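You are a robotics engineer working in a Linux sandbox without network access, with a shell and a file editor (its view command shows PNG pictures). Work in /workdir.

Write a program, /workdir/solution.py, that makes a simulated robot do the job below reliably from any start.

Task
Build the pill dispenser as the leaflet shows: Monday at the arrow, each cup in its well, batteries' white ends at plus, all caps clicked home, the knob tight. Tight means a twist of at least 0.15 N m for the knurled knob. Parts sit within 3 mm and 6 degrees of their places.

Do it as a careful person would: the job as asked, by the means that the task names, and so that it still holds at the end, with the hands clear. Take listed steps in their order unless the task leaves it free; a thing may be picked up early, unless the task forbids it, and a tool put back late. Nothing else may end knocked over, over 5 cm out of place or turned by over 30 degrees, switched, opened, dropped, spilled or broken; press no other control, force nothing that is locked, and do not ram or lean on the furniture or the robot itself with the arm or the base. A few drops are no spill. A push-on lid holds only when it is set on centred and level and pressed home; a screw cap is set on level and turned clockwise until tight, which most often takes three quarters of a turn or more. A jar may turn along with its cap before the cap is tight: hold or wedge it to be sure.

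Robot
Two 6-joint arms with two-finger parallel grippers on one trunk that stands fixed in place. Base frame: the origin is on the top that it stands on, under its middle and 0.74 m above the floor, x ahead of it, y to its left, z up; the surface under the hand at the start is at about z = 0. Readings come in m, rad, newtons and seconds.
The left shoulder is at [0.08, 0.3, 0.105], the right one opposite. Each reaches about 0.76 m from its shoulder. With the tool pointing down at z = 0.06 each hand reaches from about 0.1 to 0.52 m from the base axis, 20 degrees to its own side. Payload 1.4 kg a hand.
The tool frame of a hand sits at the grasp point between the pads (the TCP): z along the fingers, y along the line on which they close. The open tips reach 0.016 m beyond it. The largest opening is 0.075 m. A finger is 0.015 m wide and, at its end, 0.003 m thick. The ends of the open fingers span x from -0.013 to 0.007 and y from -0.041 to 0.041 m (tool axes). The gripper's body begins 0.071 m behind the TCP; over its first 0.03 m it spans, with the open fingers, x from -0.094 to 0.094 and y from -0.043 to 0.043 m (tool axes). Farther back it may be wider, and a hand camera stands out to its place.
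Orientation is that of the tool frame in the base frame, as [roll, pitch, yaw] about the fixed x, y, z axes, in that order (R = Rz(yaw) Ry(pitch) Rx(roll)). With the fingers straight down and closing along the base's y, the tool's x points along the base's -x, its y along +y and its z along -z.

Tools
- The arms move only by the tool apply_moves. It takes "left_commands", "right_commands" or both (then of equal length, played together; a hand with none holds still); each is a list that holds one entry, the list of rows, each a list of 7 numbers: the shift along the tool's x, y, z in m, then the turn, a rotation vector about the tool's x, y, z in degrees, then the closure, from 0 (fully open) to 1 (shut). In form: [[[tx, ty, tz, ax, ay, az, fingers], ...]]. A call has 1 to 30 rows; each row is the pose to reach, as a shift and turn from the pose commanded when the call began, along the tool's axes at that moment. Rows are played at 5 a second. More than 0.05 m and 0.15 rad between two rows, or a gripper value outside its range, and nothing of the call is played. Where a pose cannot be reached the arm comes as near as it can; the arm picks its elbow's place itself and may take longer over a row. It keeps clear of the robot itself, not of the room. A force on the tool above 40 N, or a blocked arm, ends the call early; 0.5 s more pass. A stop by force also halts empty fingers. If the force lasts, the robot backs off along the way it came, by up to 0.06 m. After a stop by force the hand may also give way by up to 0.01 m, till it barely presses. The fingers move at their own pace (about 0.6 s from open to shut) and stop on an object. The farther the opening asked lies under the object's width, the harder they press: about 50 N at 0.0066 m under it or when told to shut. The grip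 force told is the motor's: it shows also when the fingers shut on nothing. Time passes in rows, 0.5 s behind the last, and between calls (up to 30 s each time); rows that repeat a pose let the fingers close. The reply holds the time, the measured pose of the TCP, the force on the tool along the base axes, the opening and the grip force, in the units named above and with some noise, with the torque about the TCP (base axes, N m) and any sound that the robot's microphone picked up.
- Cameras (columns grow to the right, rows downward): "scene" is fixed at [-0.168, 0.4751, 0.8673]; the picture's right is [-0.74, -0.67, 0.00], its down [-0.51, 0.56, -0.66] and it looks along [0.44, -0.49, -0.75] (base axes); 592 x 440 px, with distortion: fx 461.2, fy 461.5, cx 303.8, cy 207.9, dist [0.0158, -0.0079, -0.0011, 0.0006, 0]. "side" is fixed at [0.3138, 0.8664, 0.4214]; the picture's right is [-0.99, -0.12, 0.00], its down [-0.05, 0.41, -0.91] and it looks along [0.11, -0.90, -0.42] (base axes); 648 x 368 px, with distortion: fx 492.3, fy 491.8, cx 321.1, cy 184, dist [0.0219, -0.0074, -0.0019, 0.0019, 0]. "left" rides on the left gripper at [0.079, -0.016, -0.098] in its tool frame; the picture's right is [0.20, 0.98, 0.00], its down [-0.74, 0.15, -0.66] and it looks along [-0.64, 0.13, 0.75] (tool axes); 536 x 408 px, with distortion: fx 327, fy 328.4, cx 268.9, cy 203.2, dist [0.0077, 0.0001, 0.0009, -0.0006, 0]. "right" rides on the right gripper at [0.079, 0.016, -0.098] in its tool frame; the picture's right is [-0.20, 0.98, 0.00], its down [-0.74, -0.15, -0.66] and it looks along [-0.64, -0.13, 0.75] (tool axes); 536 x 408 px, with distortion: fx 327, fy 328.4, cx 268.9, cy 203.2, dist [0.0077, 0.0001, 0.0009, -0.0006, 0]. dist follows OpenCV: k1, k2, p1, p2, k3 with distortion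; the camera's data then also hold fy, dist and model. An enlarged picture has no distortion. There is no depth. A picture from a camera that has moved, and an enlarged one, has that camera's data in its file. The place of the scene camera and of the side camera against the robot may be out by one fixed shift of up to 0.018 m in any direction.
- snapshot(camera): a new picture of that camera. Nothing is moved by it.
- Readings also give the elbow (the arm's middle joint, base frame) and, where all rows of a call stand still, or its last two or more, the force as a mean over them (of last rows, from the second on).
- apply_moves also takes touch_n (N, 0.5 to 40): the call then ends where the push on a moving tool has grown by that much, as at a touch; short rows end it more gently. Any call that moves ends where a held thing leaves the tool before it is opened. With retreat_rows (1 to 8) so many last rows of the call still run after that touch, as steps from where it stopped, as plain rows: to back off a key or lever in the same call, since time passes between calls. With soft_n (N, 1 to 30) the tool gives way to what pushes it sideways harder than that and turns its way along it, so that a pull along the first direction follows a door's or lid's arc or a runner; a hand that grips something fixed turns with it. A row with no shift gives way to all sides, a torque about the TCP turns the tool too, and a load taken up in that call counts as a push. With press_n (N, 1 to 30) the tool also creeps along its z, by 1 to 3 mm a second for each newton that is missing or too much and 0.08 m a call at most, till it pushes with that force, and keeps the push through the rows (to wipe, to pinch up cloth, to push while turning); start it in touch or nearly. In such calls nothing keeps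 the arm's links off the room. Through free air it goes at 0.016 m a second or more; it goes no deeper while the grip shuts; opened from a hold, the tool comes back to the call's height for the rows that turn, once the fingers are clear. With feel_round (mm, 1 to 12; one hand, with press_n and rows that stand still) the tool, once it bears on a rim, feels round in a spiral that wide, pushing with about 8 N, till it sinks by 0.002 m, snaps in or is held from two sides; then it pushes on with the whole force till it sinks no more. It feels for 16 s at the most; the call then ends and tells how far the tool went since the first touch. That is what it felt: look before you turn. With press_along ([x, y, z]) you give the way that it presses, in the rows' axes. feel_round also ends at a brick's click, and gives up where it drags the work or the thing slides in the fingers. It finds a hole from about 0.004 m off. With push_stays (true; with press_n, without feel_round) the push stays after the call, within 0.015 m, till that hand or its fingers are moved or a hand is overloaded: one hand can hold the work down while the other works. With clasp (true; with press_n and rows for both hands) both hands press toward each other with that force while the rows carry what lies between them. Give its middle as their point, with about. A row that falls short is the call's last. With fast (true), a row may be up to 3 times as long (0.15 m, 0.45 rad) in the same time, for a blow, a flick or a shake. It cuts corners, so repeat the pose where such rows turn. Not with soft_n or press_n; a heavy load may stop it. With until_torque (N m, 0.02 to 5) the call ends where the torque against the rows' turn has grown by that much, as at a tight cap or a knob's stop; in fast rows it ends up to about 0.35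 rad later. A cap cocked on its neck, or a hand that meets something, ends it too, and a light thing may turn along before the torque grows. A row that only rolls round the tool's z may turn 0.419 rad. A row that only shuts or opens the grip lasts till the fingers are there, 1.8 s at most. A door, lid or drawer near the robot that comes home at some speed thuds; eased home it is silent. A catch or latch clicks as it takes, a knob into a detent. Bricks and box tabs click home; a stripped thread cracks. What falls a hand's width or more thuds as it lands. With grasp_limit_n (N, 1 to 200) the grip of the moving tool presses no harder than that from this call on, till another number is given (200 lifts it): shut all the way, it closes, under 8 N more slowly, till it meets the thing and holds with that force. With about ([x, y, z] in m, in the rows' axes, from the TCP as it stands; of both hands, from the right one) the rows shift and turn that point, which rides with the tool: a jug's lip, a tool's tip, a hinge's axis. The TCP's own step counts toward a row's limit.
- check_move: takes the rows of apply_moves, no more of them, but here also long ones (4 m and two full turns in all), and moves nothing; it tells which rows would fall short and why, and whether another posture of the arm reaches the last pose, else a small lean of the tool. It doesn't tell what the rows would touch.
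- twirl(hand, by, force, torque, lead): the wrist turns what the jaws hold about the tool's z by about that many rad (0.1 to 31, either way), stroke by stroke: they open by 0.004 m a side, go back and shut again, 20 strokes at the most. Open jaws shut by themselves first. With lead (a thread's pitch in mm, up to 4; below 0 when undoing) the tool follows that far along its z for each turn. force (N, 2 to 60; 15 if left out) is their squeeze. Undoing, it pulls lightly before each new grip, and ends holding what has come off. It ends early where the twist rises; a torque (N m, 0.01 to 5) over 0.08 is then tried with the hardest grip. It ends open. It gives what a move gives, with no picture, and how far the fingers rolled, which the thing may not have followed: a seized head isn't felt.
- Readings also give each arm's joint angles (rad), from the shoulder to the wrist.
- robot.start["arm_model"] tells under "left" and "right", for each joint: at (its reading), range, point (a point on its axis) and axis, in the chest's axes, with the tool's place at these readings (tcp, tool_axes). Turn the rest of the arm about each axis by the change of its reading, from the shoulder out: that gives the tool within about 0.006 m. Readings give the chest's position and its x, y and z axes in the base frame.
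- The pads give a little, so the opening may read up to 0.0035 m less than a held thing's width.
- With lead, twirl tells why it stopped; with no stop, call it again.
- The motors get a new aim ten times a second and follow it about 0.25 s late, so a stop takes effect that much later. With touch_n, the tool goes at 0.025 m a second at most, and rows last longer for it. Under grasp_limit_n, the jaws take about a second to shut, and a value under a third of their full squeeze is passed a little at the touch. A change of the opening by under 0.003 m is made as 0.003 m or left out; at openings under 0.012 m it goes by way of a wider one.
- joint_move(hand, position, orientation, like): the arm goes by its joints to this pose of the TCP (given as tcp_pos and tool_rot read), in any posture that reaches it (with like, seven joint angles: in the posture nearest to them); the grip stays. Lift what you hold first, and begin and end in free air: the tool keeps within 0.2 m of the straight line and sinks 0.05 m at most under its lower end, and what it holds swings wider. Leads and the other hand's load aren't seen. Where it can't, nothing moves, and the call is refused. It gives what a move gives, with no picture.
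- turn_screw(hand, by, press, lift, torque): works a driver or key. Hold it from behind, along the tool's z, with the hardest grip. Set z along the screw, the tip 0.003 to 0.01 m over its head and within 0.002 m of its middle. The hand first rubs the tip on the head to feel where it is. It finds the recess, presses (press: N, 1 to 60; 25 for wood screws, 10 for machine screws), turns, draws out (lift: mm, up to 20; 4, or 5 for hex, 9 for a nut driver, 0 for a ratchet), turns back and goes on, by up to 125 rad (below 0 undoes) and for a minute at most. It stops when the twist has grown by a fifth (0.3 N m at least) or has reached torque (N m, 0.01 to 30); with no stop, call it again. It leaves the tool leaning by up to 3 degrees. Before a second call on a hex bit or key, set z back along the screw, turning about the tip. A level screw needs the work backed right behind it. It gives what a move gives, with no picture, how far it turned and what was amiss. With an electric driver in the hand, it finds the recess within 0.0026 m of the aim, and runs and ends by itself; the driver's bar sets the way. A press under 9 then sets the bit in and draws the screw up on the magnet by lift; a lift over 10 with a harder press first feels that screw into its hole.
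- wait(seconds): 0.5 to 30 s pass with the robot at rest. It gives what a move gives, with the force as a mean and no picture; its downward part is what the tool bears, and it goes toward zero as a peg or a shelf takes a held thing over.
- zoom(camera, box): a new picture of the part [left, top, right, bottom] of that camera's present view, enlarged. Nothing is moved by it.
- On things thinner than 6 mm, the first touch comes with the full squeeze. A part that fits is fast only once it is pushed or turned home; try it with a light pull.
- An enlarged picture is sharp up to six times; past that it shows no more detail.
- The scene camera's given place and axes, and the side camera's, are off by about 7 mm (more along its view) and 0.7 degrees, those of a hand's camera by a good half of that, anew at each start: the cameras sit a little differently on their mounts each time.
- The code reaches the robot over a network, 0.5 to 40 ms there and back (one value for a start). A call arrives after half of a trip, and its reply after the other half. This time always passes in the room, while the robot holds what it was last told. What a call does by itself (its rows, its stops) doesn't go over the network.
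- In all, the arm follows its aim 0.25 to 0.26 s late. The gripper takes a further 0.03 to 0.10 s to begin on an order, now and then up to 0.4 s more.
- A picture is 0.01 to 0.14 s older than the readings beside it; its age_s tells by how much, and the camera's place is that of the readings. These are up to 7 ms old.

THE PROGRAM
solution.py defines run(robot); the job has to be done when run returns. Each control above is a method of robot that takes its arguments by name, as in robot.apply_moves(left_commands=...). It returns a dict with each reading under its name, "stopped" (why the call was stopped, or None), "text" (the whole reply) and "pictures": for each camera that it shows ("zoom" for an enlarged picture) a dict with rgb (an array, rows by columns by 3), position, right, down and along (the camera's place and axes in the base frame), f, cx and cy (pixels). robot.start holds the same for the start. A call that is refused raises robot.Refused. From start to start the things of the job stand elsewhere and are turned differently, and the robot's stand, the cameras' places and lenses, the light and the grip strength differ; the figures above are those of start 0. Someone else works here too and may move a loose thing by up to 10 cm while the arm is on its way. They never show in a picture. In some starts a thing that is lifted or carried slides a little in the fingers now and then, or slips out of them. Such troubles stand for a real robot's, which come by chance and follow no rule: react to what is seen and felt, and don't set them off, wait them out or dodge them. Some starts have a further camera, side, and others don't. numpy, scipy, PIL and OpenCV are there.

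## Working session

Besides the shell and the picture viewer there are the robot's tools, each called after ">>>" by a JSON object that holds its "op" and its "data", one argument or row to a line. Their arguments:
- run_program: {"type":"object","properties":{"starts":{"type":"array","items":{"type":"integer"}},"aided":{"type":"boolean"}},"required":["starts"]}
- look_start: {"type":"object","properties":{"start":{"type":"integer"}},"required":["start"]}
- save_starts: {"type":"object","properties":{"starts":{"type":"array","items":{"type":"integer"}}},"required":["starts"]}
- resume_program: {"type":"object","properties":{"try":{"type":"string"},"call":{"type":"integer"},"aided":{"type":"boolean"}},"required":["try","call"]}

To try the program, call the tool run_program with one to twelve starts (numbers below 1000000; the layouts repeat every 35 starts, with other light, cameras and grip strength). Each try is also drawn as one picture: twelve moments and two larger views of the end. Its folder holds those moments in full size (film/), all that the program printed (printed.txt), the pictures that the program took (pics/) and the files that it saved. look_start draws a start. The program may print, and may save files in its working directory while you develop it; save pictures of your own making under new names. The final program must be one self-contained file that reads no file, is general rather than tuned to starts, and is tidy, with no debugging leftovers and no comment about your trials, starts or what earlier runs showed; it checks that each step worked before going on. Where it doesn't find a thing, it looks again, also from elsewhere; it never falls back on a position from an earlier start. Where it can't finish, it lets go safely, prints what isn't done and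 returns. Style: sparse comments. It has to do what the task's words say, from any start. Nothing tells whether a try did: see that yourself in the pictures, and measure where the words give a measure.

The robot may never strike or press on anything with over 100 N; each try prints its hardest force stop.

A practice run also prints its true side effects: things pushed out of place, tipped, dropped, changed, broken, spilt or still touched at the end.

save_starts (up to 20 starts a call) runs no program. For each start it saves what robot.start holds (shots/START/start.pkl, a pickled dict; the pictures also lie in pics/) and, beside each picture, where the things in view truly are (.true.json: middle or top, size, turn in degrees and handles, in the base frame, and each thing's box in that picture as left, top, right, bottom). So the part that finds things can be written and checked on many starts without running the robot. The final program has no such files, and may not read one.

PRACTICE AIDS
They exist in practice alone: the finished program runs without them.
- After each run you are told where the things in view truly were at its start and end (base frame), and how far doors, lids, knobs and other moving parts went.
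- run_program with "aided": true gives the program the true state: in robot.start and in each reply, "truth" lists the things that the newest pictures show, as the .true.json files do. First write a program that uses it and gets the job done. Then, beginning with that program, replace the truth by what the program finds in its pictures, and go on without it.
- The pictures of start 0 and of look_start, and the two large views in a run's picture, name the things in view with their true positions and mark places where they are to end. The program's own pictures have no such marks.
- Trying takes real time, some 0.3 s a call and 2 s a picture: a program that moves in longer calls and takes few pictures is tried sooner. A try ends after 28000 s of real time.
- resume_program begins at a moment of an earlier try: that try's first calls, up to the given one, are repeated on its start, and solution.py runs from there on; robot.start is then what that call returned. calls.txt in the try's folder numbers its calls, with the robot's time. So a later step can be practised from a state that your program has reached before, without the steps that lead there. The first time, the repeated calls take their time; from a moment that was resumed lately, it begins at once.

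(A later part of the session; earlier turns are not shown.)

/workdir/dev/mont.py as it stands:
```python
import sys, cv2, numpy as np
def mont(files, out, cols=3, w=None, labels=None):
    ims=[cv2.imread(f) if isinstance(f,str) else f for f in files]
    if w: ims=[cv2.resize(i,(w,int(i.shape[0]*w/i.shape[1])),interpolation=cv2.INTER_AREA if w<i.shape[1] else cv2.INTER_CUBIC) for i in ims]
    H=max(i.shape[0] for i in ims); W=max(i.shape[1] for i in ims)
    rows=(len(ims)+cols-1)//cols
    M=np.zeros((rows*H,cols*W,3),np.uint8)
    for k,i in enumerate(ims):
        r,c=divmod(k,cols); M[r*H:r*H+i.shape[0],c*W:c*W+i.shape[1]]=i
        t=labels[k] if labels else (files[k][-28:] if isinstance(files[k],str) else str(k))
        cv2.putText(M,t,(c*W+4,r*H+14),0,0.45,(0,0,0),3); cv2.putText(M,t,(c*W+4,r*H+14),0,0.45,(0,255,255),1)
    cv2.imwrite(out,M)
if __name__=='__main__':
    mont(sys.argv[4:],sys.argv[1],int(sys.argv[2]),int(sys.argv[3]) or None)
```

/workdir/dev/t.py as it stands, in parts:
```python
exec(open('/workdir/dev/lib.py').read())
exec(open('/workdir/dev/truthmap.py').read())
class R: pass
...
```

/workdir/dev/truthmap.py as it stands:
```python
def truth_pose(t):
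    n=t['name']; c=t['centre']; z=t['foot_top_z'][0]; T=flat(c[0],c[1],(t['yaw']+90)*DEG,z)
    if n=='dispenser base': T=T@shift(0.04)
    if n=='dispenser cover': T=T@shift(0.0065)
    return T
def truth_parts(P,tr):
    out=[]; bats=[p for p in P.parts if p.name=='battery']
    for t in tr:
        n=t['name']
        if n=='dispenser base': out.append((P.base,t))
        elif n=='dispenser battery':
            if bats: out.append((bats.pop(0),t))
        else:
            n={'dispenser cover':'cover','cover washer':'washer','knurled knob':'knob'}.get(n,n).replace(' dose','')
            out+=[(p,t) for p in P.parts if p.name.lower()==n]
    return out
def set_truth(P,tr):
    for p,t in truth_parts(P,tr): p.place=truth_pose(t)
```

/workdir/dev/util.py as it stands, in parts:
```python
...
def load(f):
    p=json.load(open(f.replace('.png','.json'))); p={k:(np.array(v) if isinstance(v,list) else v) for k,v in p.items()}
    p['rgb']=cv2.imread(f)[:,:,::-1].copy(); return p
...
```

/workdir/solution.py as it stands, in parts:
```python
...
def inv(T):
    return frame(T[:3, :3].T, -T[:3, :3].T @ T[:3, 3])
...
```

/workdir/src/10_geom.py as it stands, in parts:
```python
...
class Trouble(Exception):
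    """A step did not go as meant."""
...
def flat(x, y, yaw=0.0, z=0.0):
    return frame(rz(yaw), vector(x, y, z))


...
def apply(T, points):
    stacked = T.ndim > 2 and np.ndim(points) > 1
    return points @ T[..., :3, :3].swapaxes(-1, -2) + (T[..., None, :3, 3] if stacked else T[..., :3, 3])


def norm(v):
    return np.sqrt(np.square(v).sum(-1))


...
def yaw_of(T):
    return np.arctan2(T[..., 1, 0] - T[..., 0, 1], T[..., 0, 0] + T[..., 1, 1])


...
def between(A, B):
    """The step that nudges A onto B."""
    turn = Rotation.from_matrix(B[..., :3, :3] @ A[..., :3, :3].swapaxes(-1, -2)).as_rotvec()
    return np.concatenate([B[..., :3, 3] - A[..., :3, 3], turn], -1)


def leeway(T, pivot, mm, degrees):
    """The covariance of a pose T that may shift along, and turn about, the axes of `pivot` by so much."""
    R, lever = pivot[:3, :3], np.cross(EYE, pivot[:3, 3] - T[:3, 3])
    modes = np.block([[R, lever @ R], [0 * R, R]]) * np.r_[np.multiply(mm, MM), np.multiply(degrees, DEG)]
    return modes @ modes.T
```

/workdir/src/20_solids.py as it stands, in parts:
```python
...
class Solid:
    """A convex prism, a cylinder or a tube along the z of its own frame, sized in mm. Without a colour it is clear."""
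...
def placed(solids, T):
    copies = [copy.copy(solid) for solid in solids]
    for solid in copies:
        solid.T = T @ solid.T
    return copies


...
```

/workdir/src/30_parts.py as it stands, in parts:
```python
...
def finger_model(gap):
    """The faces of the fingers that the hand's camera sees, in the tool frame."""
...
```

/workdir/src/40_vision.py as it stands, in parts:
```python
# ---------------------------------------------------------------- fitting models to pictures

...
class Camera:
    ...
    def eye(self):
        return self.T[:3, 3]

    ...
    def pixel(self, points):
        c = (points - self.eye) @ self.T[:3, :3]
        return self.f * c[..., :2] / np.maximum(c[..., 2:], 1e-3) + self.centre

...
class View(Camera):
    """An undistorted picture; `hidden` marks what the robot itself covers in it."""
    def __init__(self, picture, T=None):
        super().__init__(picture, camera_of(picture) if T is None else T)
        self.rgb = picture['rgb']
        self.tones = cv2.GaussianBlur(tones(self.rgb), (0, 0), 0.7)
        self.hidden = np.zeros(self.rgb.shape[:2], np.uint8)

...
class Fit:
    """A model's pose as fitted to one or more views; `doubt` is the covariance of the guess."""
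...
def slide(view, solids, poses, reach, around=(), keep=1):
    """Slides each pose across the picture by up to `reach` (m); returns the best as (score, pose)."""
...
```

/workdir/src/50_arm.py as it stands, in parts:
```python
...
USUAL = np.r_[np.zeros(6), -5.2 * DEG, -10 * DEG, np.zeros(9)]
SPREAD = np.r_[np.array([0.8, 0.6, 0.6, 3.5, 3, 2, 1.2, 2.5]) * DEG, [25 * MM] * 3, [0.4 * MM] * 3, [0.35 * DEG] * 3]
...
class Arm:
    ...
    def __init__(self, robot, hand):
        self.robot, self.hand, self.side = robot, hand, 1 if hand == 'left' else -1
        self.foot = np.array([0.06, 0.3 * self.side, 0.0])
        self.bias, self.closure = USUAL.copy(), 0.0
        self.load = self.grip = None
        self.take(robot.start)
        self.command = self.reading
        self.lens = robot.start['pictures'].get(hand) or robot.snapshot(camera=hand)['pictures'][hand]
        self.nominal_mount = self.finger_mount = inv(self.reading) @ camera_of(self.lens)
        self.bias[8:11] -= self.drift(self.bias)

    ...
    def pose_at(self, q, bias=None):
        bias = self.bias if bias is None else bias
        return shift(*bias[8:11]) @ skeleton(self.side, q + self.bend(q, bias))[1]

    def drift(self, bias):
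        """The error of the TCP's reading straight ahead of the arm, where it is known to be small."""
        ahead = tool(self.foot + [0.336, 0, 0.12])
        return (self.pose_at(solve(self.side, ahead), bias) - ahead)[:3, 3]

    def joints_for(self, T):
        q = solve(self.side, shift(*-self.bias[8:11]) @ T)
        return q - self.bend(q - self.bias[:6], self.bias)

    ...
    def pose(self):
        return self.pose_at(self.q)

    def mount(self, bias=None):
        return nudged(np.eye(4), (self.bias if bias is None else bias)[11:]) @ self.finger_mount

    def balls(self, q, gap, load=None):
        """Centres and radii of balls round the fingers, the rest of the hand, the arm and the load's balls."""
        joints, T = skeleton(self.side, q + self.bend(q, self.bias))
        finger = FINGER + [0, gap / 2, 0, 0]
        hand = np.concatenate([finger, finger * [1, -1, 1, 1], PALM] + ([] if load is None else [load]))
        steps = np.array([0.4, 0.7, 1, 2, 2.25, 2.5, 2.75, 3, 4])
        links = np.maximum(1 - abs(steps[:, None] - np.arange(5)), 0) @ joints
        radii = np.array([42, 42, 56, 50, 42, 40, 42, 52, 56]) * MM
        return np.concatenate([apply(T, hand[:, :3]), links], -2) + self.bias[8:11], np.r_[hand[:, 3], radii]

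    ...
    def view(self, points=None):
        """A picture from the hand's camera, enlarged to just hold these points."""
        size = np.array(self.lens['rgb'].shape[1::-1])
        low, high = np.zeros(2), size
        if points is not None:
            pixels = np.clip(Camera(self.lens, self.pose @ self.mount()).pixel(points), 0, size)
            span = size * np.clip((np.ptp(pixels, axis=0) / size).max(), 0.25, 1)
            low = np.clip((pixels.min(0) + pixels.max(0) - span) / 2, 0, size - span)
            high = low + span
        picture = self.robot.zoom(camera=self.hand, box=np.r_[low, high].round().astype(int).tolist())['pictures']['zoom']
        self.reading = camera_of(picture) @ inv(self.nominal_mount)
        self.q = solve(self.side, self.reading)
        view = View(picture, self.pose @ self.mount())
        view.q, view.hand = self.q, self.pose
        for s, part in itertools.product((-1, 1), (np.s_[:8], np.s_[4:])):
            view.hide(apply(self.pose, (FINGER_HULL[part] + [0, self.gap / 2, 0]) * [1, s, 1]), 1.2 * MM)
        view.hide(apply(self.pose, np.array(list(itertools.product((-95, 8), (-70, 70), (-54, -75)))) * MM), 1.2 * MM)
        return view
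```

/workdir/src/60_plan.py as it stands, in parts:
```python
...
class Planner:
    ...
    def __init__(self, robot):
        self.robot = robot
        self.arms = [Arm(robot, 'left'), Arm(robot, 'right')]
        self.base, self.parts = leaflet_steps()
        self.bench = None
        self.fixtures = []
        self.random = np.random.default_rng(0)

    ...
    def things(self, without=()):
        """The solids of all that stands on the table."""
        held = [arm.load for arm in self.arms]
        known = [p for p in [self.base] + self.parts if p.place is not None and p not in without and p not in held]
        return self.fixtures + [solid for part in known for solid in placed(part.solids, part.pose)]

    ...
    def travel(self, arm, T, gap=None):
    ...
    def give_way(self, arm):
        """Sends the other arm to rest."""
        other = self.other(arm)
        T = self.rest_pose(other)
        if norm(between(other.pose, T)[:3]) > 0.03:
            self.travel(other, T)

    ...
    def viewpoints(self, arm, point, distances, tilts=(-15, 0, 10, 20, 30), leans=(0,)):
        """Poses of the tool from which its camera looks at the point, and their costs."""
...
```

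View /workdir/v/a.png

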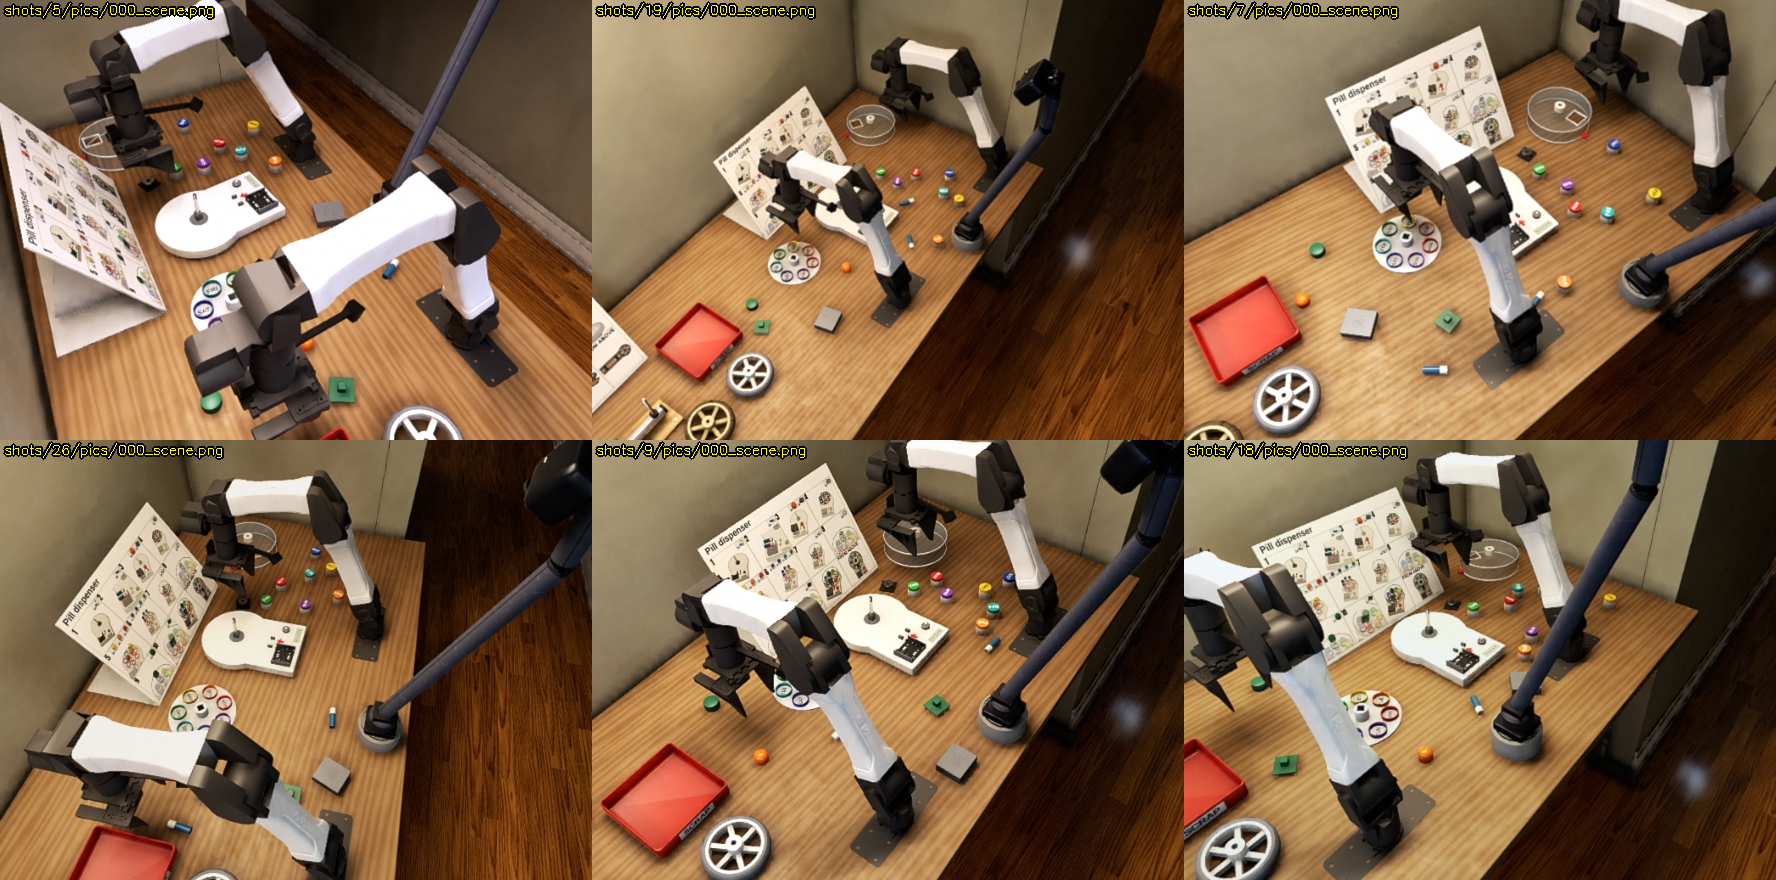

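```bash
cd /workdir; cat > src/70_job.py <<'E'
# ---------------------------------------------------------------- looking

class Watcher(Planner):
    """Keeps the places of things, and the arms' errors, up to date from pictures."""

    def scenery(self, arm, part):
        """What may hide a part from this arm's camera."""
        held = [] if arm.load in (None, part) else placed(arm.load.solids, arm.pose @ arm.grip)
        return self.things([part]) + held

    def calibrate(self, arm, mark):
        """Learns the errors of the arm's readings from several views of one large part."""
        self.give_way(arm)
        sightings, fingers, visited = [], [], []
        for _ in range(10):
            T, cost = self.viewpoints(arm, apply(mark.pose, mark.corners.mean(0)), (0.22, 0.28, 0.35, 0.45), leans=(-20, 0, 20))
            if visited:
                apart = norm((arm.joints_for(T)[:, None] - visited) * [1, 1, 1, 1.5, 2, 0.7]).min(1)
                cost = cost - 2 * np.minimum(apart, 1.2)
            self.travel(arm, T[cost.argmin()])
            view = arm.view()
            visited.append(view.q)
            fingers.append(View(view.picture, arm.nominal_mount))
            arm.find_fingers(fingers)
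            view = arm.view_of(view.picture)
            fit = self.relocate(arm, view, mark, 0.07 if len(sightings) < 2 else 0.03)
            if fit.score > 0.5:
                sightings.append((view.q, inv(view.T) @ fit.T, fit.doubt))
                mark.place = arm.learn(sightings)
            if len(sightings) == 6:
                return
        raise Trouble('the ' + mark.name + ' is not seen well enough')

    def relocate(self, arm, view, part, reach):
        around = self.scenery(arm, part)
        turns = np.array([0, -8, 8]) * DEG
        best = None
        for _, T in slide(view, part.solids, part.pose @ flat(0, 0, turns), reach, around, 2):
            doubt = leeway(T, view.T, [2] * 3, [5] * 3) + leeway(T, T, [20, 20, 10], [1, 1, 10])
            fit = Fit([view], part.solids, T, doubt, around, 14)
            fit = Fit([view], part.solids, T, doubt, around, 8, fit.T)
            if best is None or fit.score > best.score:
                best = fit
        return best
E
python - <<'E'
import re
f='/workdir/src/50_arm.py'; s=open(f).read()
s=s.replace("""        picture = self.robot.zoom(camera=self.hand, box=np.r_[low, high].round().astype(int).tolist())['pictures']['zoom']
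        self.reading""","""        corners = np.r_[low, high].round().astype(int).tolist()
        return self.view_of(self.robot.zoom(camera=self.hand, box=corners)['pictures']['zoom'])

    def view_of(self, picture):
        self.reading""")
s=s.replace("""    def balls(self""","""    def find_fingers(self, views):
        \"\"\"Learns where the camera sits on the hand from views of the open fingers.\"\"\"
        fingers, doubt = finger_model(self.gap), leeway(np.eye(4), self.nominal_mount, [3] * 3, [0.3] * 3)
        fit = Fit(views, fingers, np.eye(4), doubt, reach=24)
        fit = Fit(views, fingers, np.eye(4), doubt, reach=8, start=fit.T)
        self.finger_mount = inv(fit.T) @ self.nominal_mount
        return fit

    def learn(self, sightings):
        \"\"\"Fits `bias` to sightings (joints, pose before the camera, doubt) of one thing on the table; returns its pose.\"\"\"
        q, seen, doubts = map(np.array, zip(*sightings))
        poses = lambda bias: self.pose_at(q, bias) @ self.mount(bias) @ seen
        floor = [leeway(T, hand, [0.4] * 3, [0.12] * 3) for T, hand in zip(poses(self.bias), self.pose_at(q))]
        whiten = np.linalg.inv(np.linalg.cholesky(doubts + floor))

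        def misses(x):
            bias = USUAL + SPREAD * x[3:]
            off = whiten @ between(flat(*x[:3]), poses(bias))[..., None]
            return np.r_[off.ravel(), x[3:], self.drift(bias) / (2.5 * MM)]

        last = poses(self.bias)[-1]
        best = least_squares(misses, np.r_[last[:2, 3], yaw_of(last), (self.bias - USUAL) / SPREAD], x_scale='jac')
        self.bias = USUAL + SPREAD * best.x[3:]
        self.misfit = norm(best.fun[:6 * len(q)].reshape(-1, 6))
        return flat(*best.x[:3])

    def balls(self""")
open(f,'w').write(s)
f='/workdir/src/40_vision.py'; s=open(f).read()
s=s.replace("        self.rgb = picture['rgb']\n","        self.picture, self.rgb = picture, picture['rgb']\n")
open(f,'w').write(s)
E
cat > dev/hooks.py <<'E'


# ================= DEV HOOKS
import pickle, time, os, sys, traceback
np.set_printoptions(precision=2, suppress=True, linewidth=200)
exec(open('/workdir/dev/truthmap.py').read())


class Spy:
    def __init__(s, robot):
        s.robot, s.start, s.Refused, s.n, s.truth, s.last, s.texts = robot, robot.start, robot.Refused, 0, robot.start.get('truth', []), robot.start, []
    def __getattr__(s, name):
        f = getattr(s.robot, name)
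        def call(**k):
            s.n += 1
            r = f(**k)
            if r.get('truth') and r.get('pictures'): s.truth = r['truth']
            if 't' in r: s.last = r
            extra = [l for l in r['text'].split('\n') if not any(l.startswith(p) for p in ('t:', 'left_', 'right_', 'chest', 'pictur', 'Pictur'))]
            if name not in ('zoom', 'snapshot') and any(e.strip() for e in extra): log('   [%d %s] %s' % (s.n, name, ' | '.join(e for e in extra if e.strip())[:400]))
            return r
        return call

LOG = open('log.txt', 'w')
def log(*a):
    print(*a, file=LOG, flush=True)

def true_of(job, part):
    c = [truth_pose(t) for p, t in truth_parts(job, job.robot.truth) if p.name == part.name]
    held = [a for a in job.arms if a.load is part]
    at = held[0].pose @ held[0].grip if held else part.pose
    return min(c, key=lambda T: norm(T[:3, 3] - at[:3, 3])) if c else None

def fmt(step): return '[%5.1f %5.1f %5.1f | %4.1f %4.1f %5.1f]' % (*(step[:3] / MM), *(step[3:] / DEG))

def draw(view, fits):
    im = view.rgb[:, :, ::-1].copy()
    cs, _ = cv2.findContours(view.hidden, cv2.RETR_LIST, cv2.CHAIN_APPROX_SIMPLE); cv2.drawContours(im, cs, -1, (255, 128, 0), 1)
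    for f in fits:
        for e in f.edges:
            if e.view is not view: continue
            for p, k in zip(view.pixel(apply(f.T, e.local)), e.misses(f.T, 1.5)[1]):
                cv2.circle(im, tuple(np.round(p * 16).astype(int)), 16, (0, 255, 0) if k > 0.4 else (255, 0, 255), -1, cv2.LINE_AA, 4)
    return im

def dump(job, name):
    st = dict(n=job.robot.n, bench=job.bench, fixtures=[(s.__dict__) for s in job.fixtures],
              parts=[(p.place, p.home) for p in [job.base] + job.parts],
              arms=[{k: (job.parts.index(v) if isinstance(v, Part) else v) for k, v in a.__dict__.items() if k != 'robot'} for a in job.arms])
    pickle.dump(st, open('state_%s.pkl' % name, 'wb')); log('== state', name, 'call', job.robot.n, 't %.0f' % job.robot.last['t'])

def undump(job, path):
    st = pickle.load(open(path, 'rb')); job.bench = st['bench']; job.robot.n = st['n']
    for d in st['fixtures']:
        s = Solid.__new__(Solid); s.__dict__.update(d); job.fixtures.append(s)
    for p, (a, b) in zip([job.base] + job.parts, st['parts']): p.place, p.home = a, b
    for a, d in zip(job.arms, st['arms']):
        a.__dict__.update(d); a.load = None if a.load is None else job.parts[a.load]

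def stub_survey(job):
    set_truth(job, job.robot.truth)
    v = View(job.robot.start['pictures']['scene'])
    job.bench = flat(0.53, slide(v, LEAFLET, [flat(0.53, job.base.pose[1, 3])], 0.1)[0][1][1, 3])
E
cat > dev/build.sh <<'E'
#!/bin/bash
cd /workdir; (for f in src/*.py; do cat $f; done; for f in "$@"; do cat dev/$f.py; done) > solution.py; python -c "compile(open('/workdir/solution.py').read(),'s','exec')"
E
chmod +x dev/build.sh
cat > dev/x1.py <<'E'

def run(robot):
    robot = Spy(robot); job = Watcher(robot); stub_survey(job)
    rel = job.relocate
    def relocate(arm, view, part, reach):
        f = rel(arm, view, part, reach); log(arm.hand, part.name, 'score %.2f n %d' % (f.score, f.count), fmt(between(part.pose, f.T)), 'q', view.q)
        cv2.imwrite('fit_%03d.jpg' % robot.n, draw(view, [f])); return f
    job.relocate = relocate
    wheel = job.parts[4]
    for arm in job.arms:
        mark = min((job.base, wheel), key=lambda p: norm(p.pose[:3, 3] - arm.foot) - 0.15 * (p is job.base))
        true = mark.pose
        t0 = time.process_time()
        job.calibrate(arm, mark)
        log('bias', arm.bias[:8] / DEG, arm.bias[8:14] / MM, arm.bias[14:] / DEG, 'misfit', arm.misfit, 'mount', fmt(between(arm.nominal_mount, arm.finger_mount)))
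        log('mark error', fmt(between(true, mark.pose)), 'cpu', time.process_time() - t0)
    dump(job, 'cal')
E
dev/build.sh hooks x1
```

```text
(no output)
```

>>> {"op": "run_program", "data": {
  "starts": [24,12],
  "aided": true
}}

```text
start 24: the program ran to its end; ended at 70 s after 27 calls; force stops 0; side effects: none; picture: runs/010_start24/film.png
truly, at the start (base frame, m): dispenser base middle [0.36, -0.18, 0.05], turned -90.0 degrees; monday dose cup middle [0.278, -0.426, 0.016], turned 95.0 degrees; tuesday dose cup middle [0.143, -0.417, 0.016], turned -151.0 degrees; wednesday dose cup middle [0.341, -0.437, 0.016], turned 107.0 degrees; thursday dose cup middle [0.334, -0.367, 0.016], turned -72.0 degrees; friday dose cup middle [0.243, -0.37, 0.016], turned -1.0 degrees; saturday dose cup middle [0.332, -0.525, 0.016], turned -103.0 degrees; sunday dose cup middle [0.387, -0.314, 0.016], turned 7.0 degrees; cup wheel middle [0.415, 0.045, 0.015], turned -50.0 degrees; dispenser cover middle [0.503, -0.544, 0.029], turned -12.0 degrees; cover washer middle [0.456, -0.347, 0.013], turned -62.0 degrees; dispenser battery middle [0.236, 0.09, 0.007], turned -86.0 degrees; dispenser battery middle [0.087, 0.054, 0.007], turned -41.0 degrees; battery hatch middle [0.088, -0.158, 0.011], turned -19.0 degrees; alarm lens middle [0.162, -0.009, 0.012], turned 93.0 degrees; window lid middle [0.273, 0.289, 0.012], turned 116.0 degrees
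truly, at the end (base frame, m): dispenser base middle [0.36, -0.18, 0.05], turned -90.0 degrees; monday dose cup middle [0.278, -0.426, 0.016], turned 95.0 degrees; tuesday dose cup middle [0.143, -0.417, 0.016], turned -151.0 degrees; wednesday dose cup middle [0.341, -0.437, 0.016], turned 107.0 degrees; thursday dose cup middle [0.334, -0.367, 0.016], turned -72.0 degrees; friday dose cup middle [0.243, -0.37, 0.016], turned -1.0 degrees; saturday dose cup middle [0.332, -0.525, 0.016], turned -103.0 degrees; sunday dose cup middle [0.387, -0.314, 0.016], turned 7.0 degrees; cup wheel middle [0.415, 0.045, 0.015], turned -50.0 degrees; dispenser cover middle [0.503, -0.544, 0.029], turned -12.0 degrees; dispenser battery middle [0.236, 0.09, 0.007], turned -86.0 degrees; dispenser battery middle [0.087, 0.054, 0.007], turned -41.0 degrees; battery hatch middle [0.088, -0.158, 0.011], turned -19.0 degrees; alarm lens middle [0.162, -0.009, 0.012], turned 93.0 degrees; window lid middle [0.273, 0.289, 0.012], turned 116.0 degrees; knurled knob middle [0.572, 0.163, 0.01], turned 147.0 degrees

start 12: the program ran to its end; ended at 64 s after 26 calls; force stops 0; side effects: none; picture: runs/010_start12/film.png
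truly, at the start (base frame, m): dispenser base middle [0.36, 0.12, 0.05], turned -90.0 degrees; monday dose cup middle [0.257, -0.16, 0.016], turned 179.0 degrees; tuesday dose cup middle [0.189, -0.035, 0.016], turned 132.0 degrees; wednesday dose cup middle [0.095, -0.056, 0.016], turned 127.0 degrees; thursday dose cup middle [0.356, -0.078, 0.016], turned -105.0 degrees; friday dose cup middle [0.302, -0.1, 0.016], turned -92.0 degrees; saturday dose cup middle [0.313, -0.162, 0.016], turned -101.0 degrees; sunday dose cup middle [0.319, -0.011, 0.016], turned -120.0 degrees; cup wheel middle [0.393, 0.354, 0.015], turned -173.0 degrees; dispenser cover middle [0.467, -0.248, 0.029], turned -21.0 degrees; cover washer middle [0.444, -0.064, 0.013], turned -88.0 degrees; dispenser battery middle [0.253, -0.04, 0.007], turned 56.0 degrees; dispenser battery middle [0.298, 0.535, 0.007], turned 42.0 degrees; battery hatch middle [0.125, 0.503, 0.011], turned 22.0 degrees; alarm lens middle [0.156, 0.392, 0.012], turned 89.0 degrees; window lid middle [0.134, 0.184, 0.012], turned 52.0 degrees
truly, at the end (base frame, m): dispenser base middle [0.36, 0.12, 0.05], turned -90.0 degrees; monday dose cup middle [0.257, -0.16, 0.016], turned 179.0 degrees; tuesday dose cup middle [0.189, -0.035, 0.016], turned 132.0 degrees; wednesday dose cup middle [0.095, -0.056, 0.016], turned 127.0 degrees; thursday dose cup middle [0.356, -0.078, 0.016], turned -105.0 degrees; friday dose cup middle [0.302, -0.1, 0.016], turned -92.0 degrees; saturday dose cup middle [0.313, -0.162, 0.016], turned -101.0 degrees; sunday dose cup middle [0.319, -0.011, 0.016], turned -120.0 degrees; cup wheel middle [0.393, 0.354, 0.015], turned -173.0 degrees; dispenser cover middle [0.467, -0.248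, 0.029], turned -21.0 degrees; dispenser battery middle [0.253, -0.04, 0.007], turned 56.0 degrees; dispenser battery middle [0.298, 0.535, 0.007], turned 42.0 degrees; battery hatch middle [0.125, 0.503, 0.011], turned 22.0 degrees; alarm lens middle [0.156, 0.392, 0.012], turned 89.0 degrees; window lid middle [0.134, 0.184, 0.012], turned 52.0 degrees; knurled knob middle [0.469, 0.491, 0.01], turned -47.0 degrees
```

```bash
cd /workdir; cat runs/010_start24/log.txt runs/010_start12/log.txt | cut -c1-250; python dev/mont.py v/a.png 4 440 runs/010_start24/fit_*.jpg; head -5 runs/010_start24/calls.txt | cut -c1-200
```

```text
   [1 apply_moves] right joints allow a turn about the tool's z of: [2.094, -2.094]
   [2 apply_moves] left joints allow a turn about the tool's z of: [3.84, -0.349]
left cup wheel score 0.76 n 435 [ -5.2   4.4 -10.4 |  2.1  2.1  -2.3] q [0.39 0.17 1.83 0.77 1.3  1.6 ]
   [4 apply_moves] left joints allow a turn about the tool's z of: [0.349, -3.84]
   [5 apply_moves] left joints allow a turn about the tool's z of: [0.349, -3.84]
left cup wheel score 0.78 n 423 [  2.2  -2.9   0.1 | -0.2  0.4  -0.1] q [ 0.85  0.2   1.83  0.8   1.85 -1.62]
   [7 apply_moves] left joints allow a turn about the tool's z of: [3.84, -0.175]
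left cup wheel score 0.79 n 464 [  2.2   3.0  -0.2 | -0.4 -0.0   0.1] q [0.7  0.27 1.67 0.95 1.83 1.71]
   [9 apply_moves] left joints allow a turn about the tool's z of: [2.094, -2.094]
left cup wheel score 0.79 n 483 [  0.1   1.6  -0.5 | -0.1  0.2   0.1] q [ 0.62  0.35  1.51  0.98  1.58 -0.03]
   [11 apply_moves] left joints allow a turn about the tool's z of: [0.524, -3.665]
left cup wheel score 0.81 n 481 [  0.3   1.0  -0.4 |  0.1 -0.3   0.2] q [ 0.51  0.22  1.75  0.84  1.28 -1.41]
   [13 apply_moves] left joints allow a turn about the tool's z of: [3.316, -0.873]
left cup wheel score 0.79 n 398 [  1.1   0.5  -0.6 | -0.3 -0.7   0.0] q [0.34 0.33 1.41 1.23 1.2  1.16]
bias [-0.02  0.28 -0.19 -2.78 -0.67  1.26 -4.88 -9.3 ] [-12.7    2.75   3.27   0.66  -0.64  -0.12] [0.31 0.18 0.34] misfit [3.46 3.03 3.4  1.74 1.27 1.51] mount [ -0.8   0.3  -1.0 |  0.2 -0.2  -0.1]
mark error [ -1.4  -2.0   0.0 |  0.0  0.0  -1.5] cpu 5.2688475829999994
   [15 apply_moves] left joints allow a turn about the tool's z of: [2.269, -2.094]
   [16 apply_moves] right joints allow a turn about the tool's z of: [1.047, -3.316]
right base score 0.86 n 328 [ -2.9   3.2  -2.6 | -0.3  0.0   1.8] q [-0.06 -0.13  2.02  1.12  1.16  0.99]
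   [18 apply_moves] right joints allow a turn about the tool's z of: [3.316, -1.047]
right base score 0.85 n 341 [  2.0  -0.1  -1.0 | -0.4  0.5  -0.2] q [ 0.88 -0.14  2.03  1.11  1.98 -1.01]
   [20 apply_moves] right joints allow a turn about the tool's z of: [2.269, -2.094]
right base score 0.76 n 280 [  0.1  -1.2   0.1 |  0.3  0.3  -0.4] q [ 0.41 -0.04  1.81  1.2   1.58 -0.04]
   [22 apply_moves] right joints allow a turn about the tool's z of: [3.84, -0.349]
right base score 0.82 n 361 [ -0.6   0.2  -0.1 |  0.1  0.1  -0.0] q [ 0.52  0.08  1.69  1.39  1.57 -1.67]
   [24 apply_moves] right joints allow a turn about the tool's z of: [0.349, -3.84]
right base score 0.87 n 346 [  0.6  -0.5   0.4 | -0.2 -0.3  -0.1] q [0.33 0.06 1.71 1.38 1.57 1.61]
   [26 apply_moves] right joints allow a turn about the tool's z of: [3.142, -1.222]
right base score 0.85 n 258 [  0.7  -1.0  -0.4 |  0.0  0.0  -0.2] q [ 0.04  0.07  1.77  1.29  1.09 -0.82]
bias [-0.03 -0.    0.1  -0.5   0.12  1.5  -5.01 -8.82] [-1.98 -0.64  1.77  0.16  0.45  0.03] [-0.14  0.14 -0.22] misfit [1.61 0.94 1.75 1.1  0.91 1.57] mount [ -3.6   4.4   0.7 | -0.4 -0.3   0.2]
mark error [ -0.3   0.5   0.0 |  0.0  0.0   0.1] cpu 4.251314654
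== state cal call 27 t 70
   [1 apply_moves] right joints allow a turn about the tool's z of: [2.094, -2.094]
   [2 apply_moves] left joints allow a turn about the tool's z of: [3.84, -0.524]
left base score 0.87 n 334 [ -9.9  21.0 -25.9 |  4.4  5.1   1.2] q [ 0.23 -0.23  2.12  0.95  1.26  1.47]
   [4 apply_moves] left joints allow a turn about the tool's z of: [0.524, -3.84]
left base score 0.85 n 351 [  0.7  -3.1   2.3 | -1.2 -0.5  -0.4] q [ 0.91 -0.21  2.12  1.    1.92 -1.52]
   [6 apply_moves] left joints allow a turn about the tool's z of: [2.094, -2.094]
left base score 0.86 n 288 [ -0.1   0.6  -0.3 | -0.2  0.4   0.3] q [0.6  0.16 1.6  1.3  1.64 0.01]
   [8 apply_moves] left joints allow a turn about the tool's z of: [4.014, -0.175]
left base score 0.81 n 343 [  1.5  -0.2   0.8 | -0.2 -0.4  -0.2] q [ 0.66 -0.15  1.98  1.1   1.87  1.76]
   [10 apply_moves] left joints allow a turn about the tool's z of: [2.967, -1.222]
left base score 0.89 n 322 [  0.4   0.5   0.6 | -0.0 -0.1   0.1] q [0.19 0.26 1.61 1.36 1.21 0.71]
   [12 apply_moves] left joints allow a turn about the tool's z of: [0.175, -4.014]
left base score 0.88 n 370 [ -1.6   0.0  -0.9 |  0.1  0.1  -0.1] q [ 0.48 -0.17  2.    1.11  1.37 -1.76]
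bias [-0.06  0.53 -0.05 -5.71 -3.79 -1.59 -4.94 -9.57] [-24.5    9.31   6.25   0.29  -0.33  -0.02] [0.13 0.2  0.24] misfit [1.34 2.09 2.13 1.47 1.33 1.93] mount [  2.1   2.0   3.0 | -0.1  0.1  -0.1]
mark error [ -5.4   0.2   0.0 |  0.0  0.0  -1.7] cpu 4.2032673659999995
   [14 apply_moves] left joints allow a turn about the tool's z of: [2.269, -2.094]
   [15 apply_moves] right joints allow a turn about the tool's z of: [1.396, -2.793]
right base score 0.74 n 280 [  3.4  -2.7  -2.7 |  0.4  1.3   1.3] q [1.   0.18 1.75 0.59 1.59 0.57]
   [17 apply_moves] right joints allow a turn about the tool's z of: [3.142, -1.047]
right base score 0.78 n 365 [  0.8  -1.0  -2.0 | -0.2  0.4  -0.2] q [ 0.89  0.2   1.72  0.67  1.25 -0.97]
   [19 apply_moves] right joints allow a turn about the tool's z of: [3.142, -1.047]
right base score 0.81 n 245 [ -1.8  -1.5  -0.1 | -0.0  0.0   0.1] q [ 0.99  0.17  1.28  1.32  1.58 -1.  ]
   [21 apply_moves] right joints allow a turn about the tool's z of: [0.349, -3.84]
right base score 0.83 n 277 [  1.9  -1.5   1.3 | -0.1 -0.2  -0.1] q [0.82 0.36 1.23 1.2  1.31 1.66]
   [23 apply_moves] right joints allow a turn about the tool's z of: [3.84, -0.349]
right base score 0.80 n 289 [ -0.8   1.6   1.0 |  0.5 -0.1   0.0] q [ 1.19  0.36  1.49  0.95  1.81 -1.62]
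   [25 apply_moves] right joints allow a turn about the tool's z of: [0.524, -3.491]
right base score 0.75 n 343 [  2.1  -2.0   0.6 | -0.3  0.1  -0.1] q [1.11 0.38 1.39 0.98 1.86 1.39]
bias [-0.    0.66  0.1  -1.26  0.47 -1.49 -4.31 -7.08] [-5.27  2.5   3.72  0.24  0.03  0.2 ] [ 0.14  0.23 -0.06] misfit [2.99 2.17 0.73 1.71 2.79 2.93] mount [ -2.7  -3.1   4.0 | -0.1  0.0   0.2]
mark error [  6.1   3.4   0.0 |  0.0  0.0   2.1] cpu 4.2170081
== state cal call 26 t 64
1 3.7 s apply_moves
2 9.4 s apply_moves
3 9.5 s zoom
4 16.4 s apply_moves
5 17.2 s apply_moves
```

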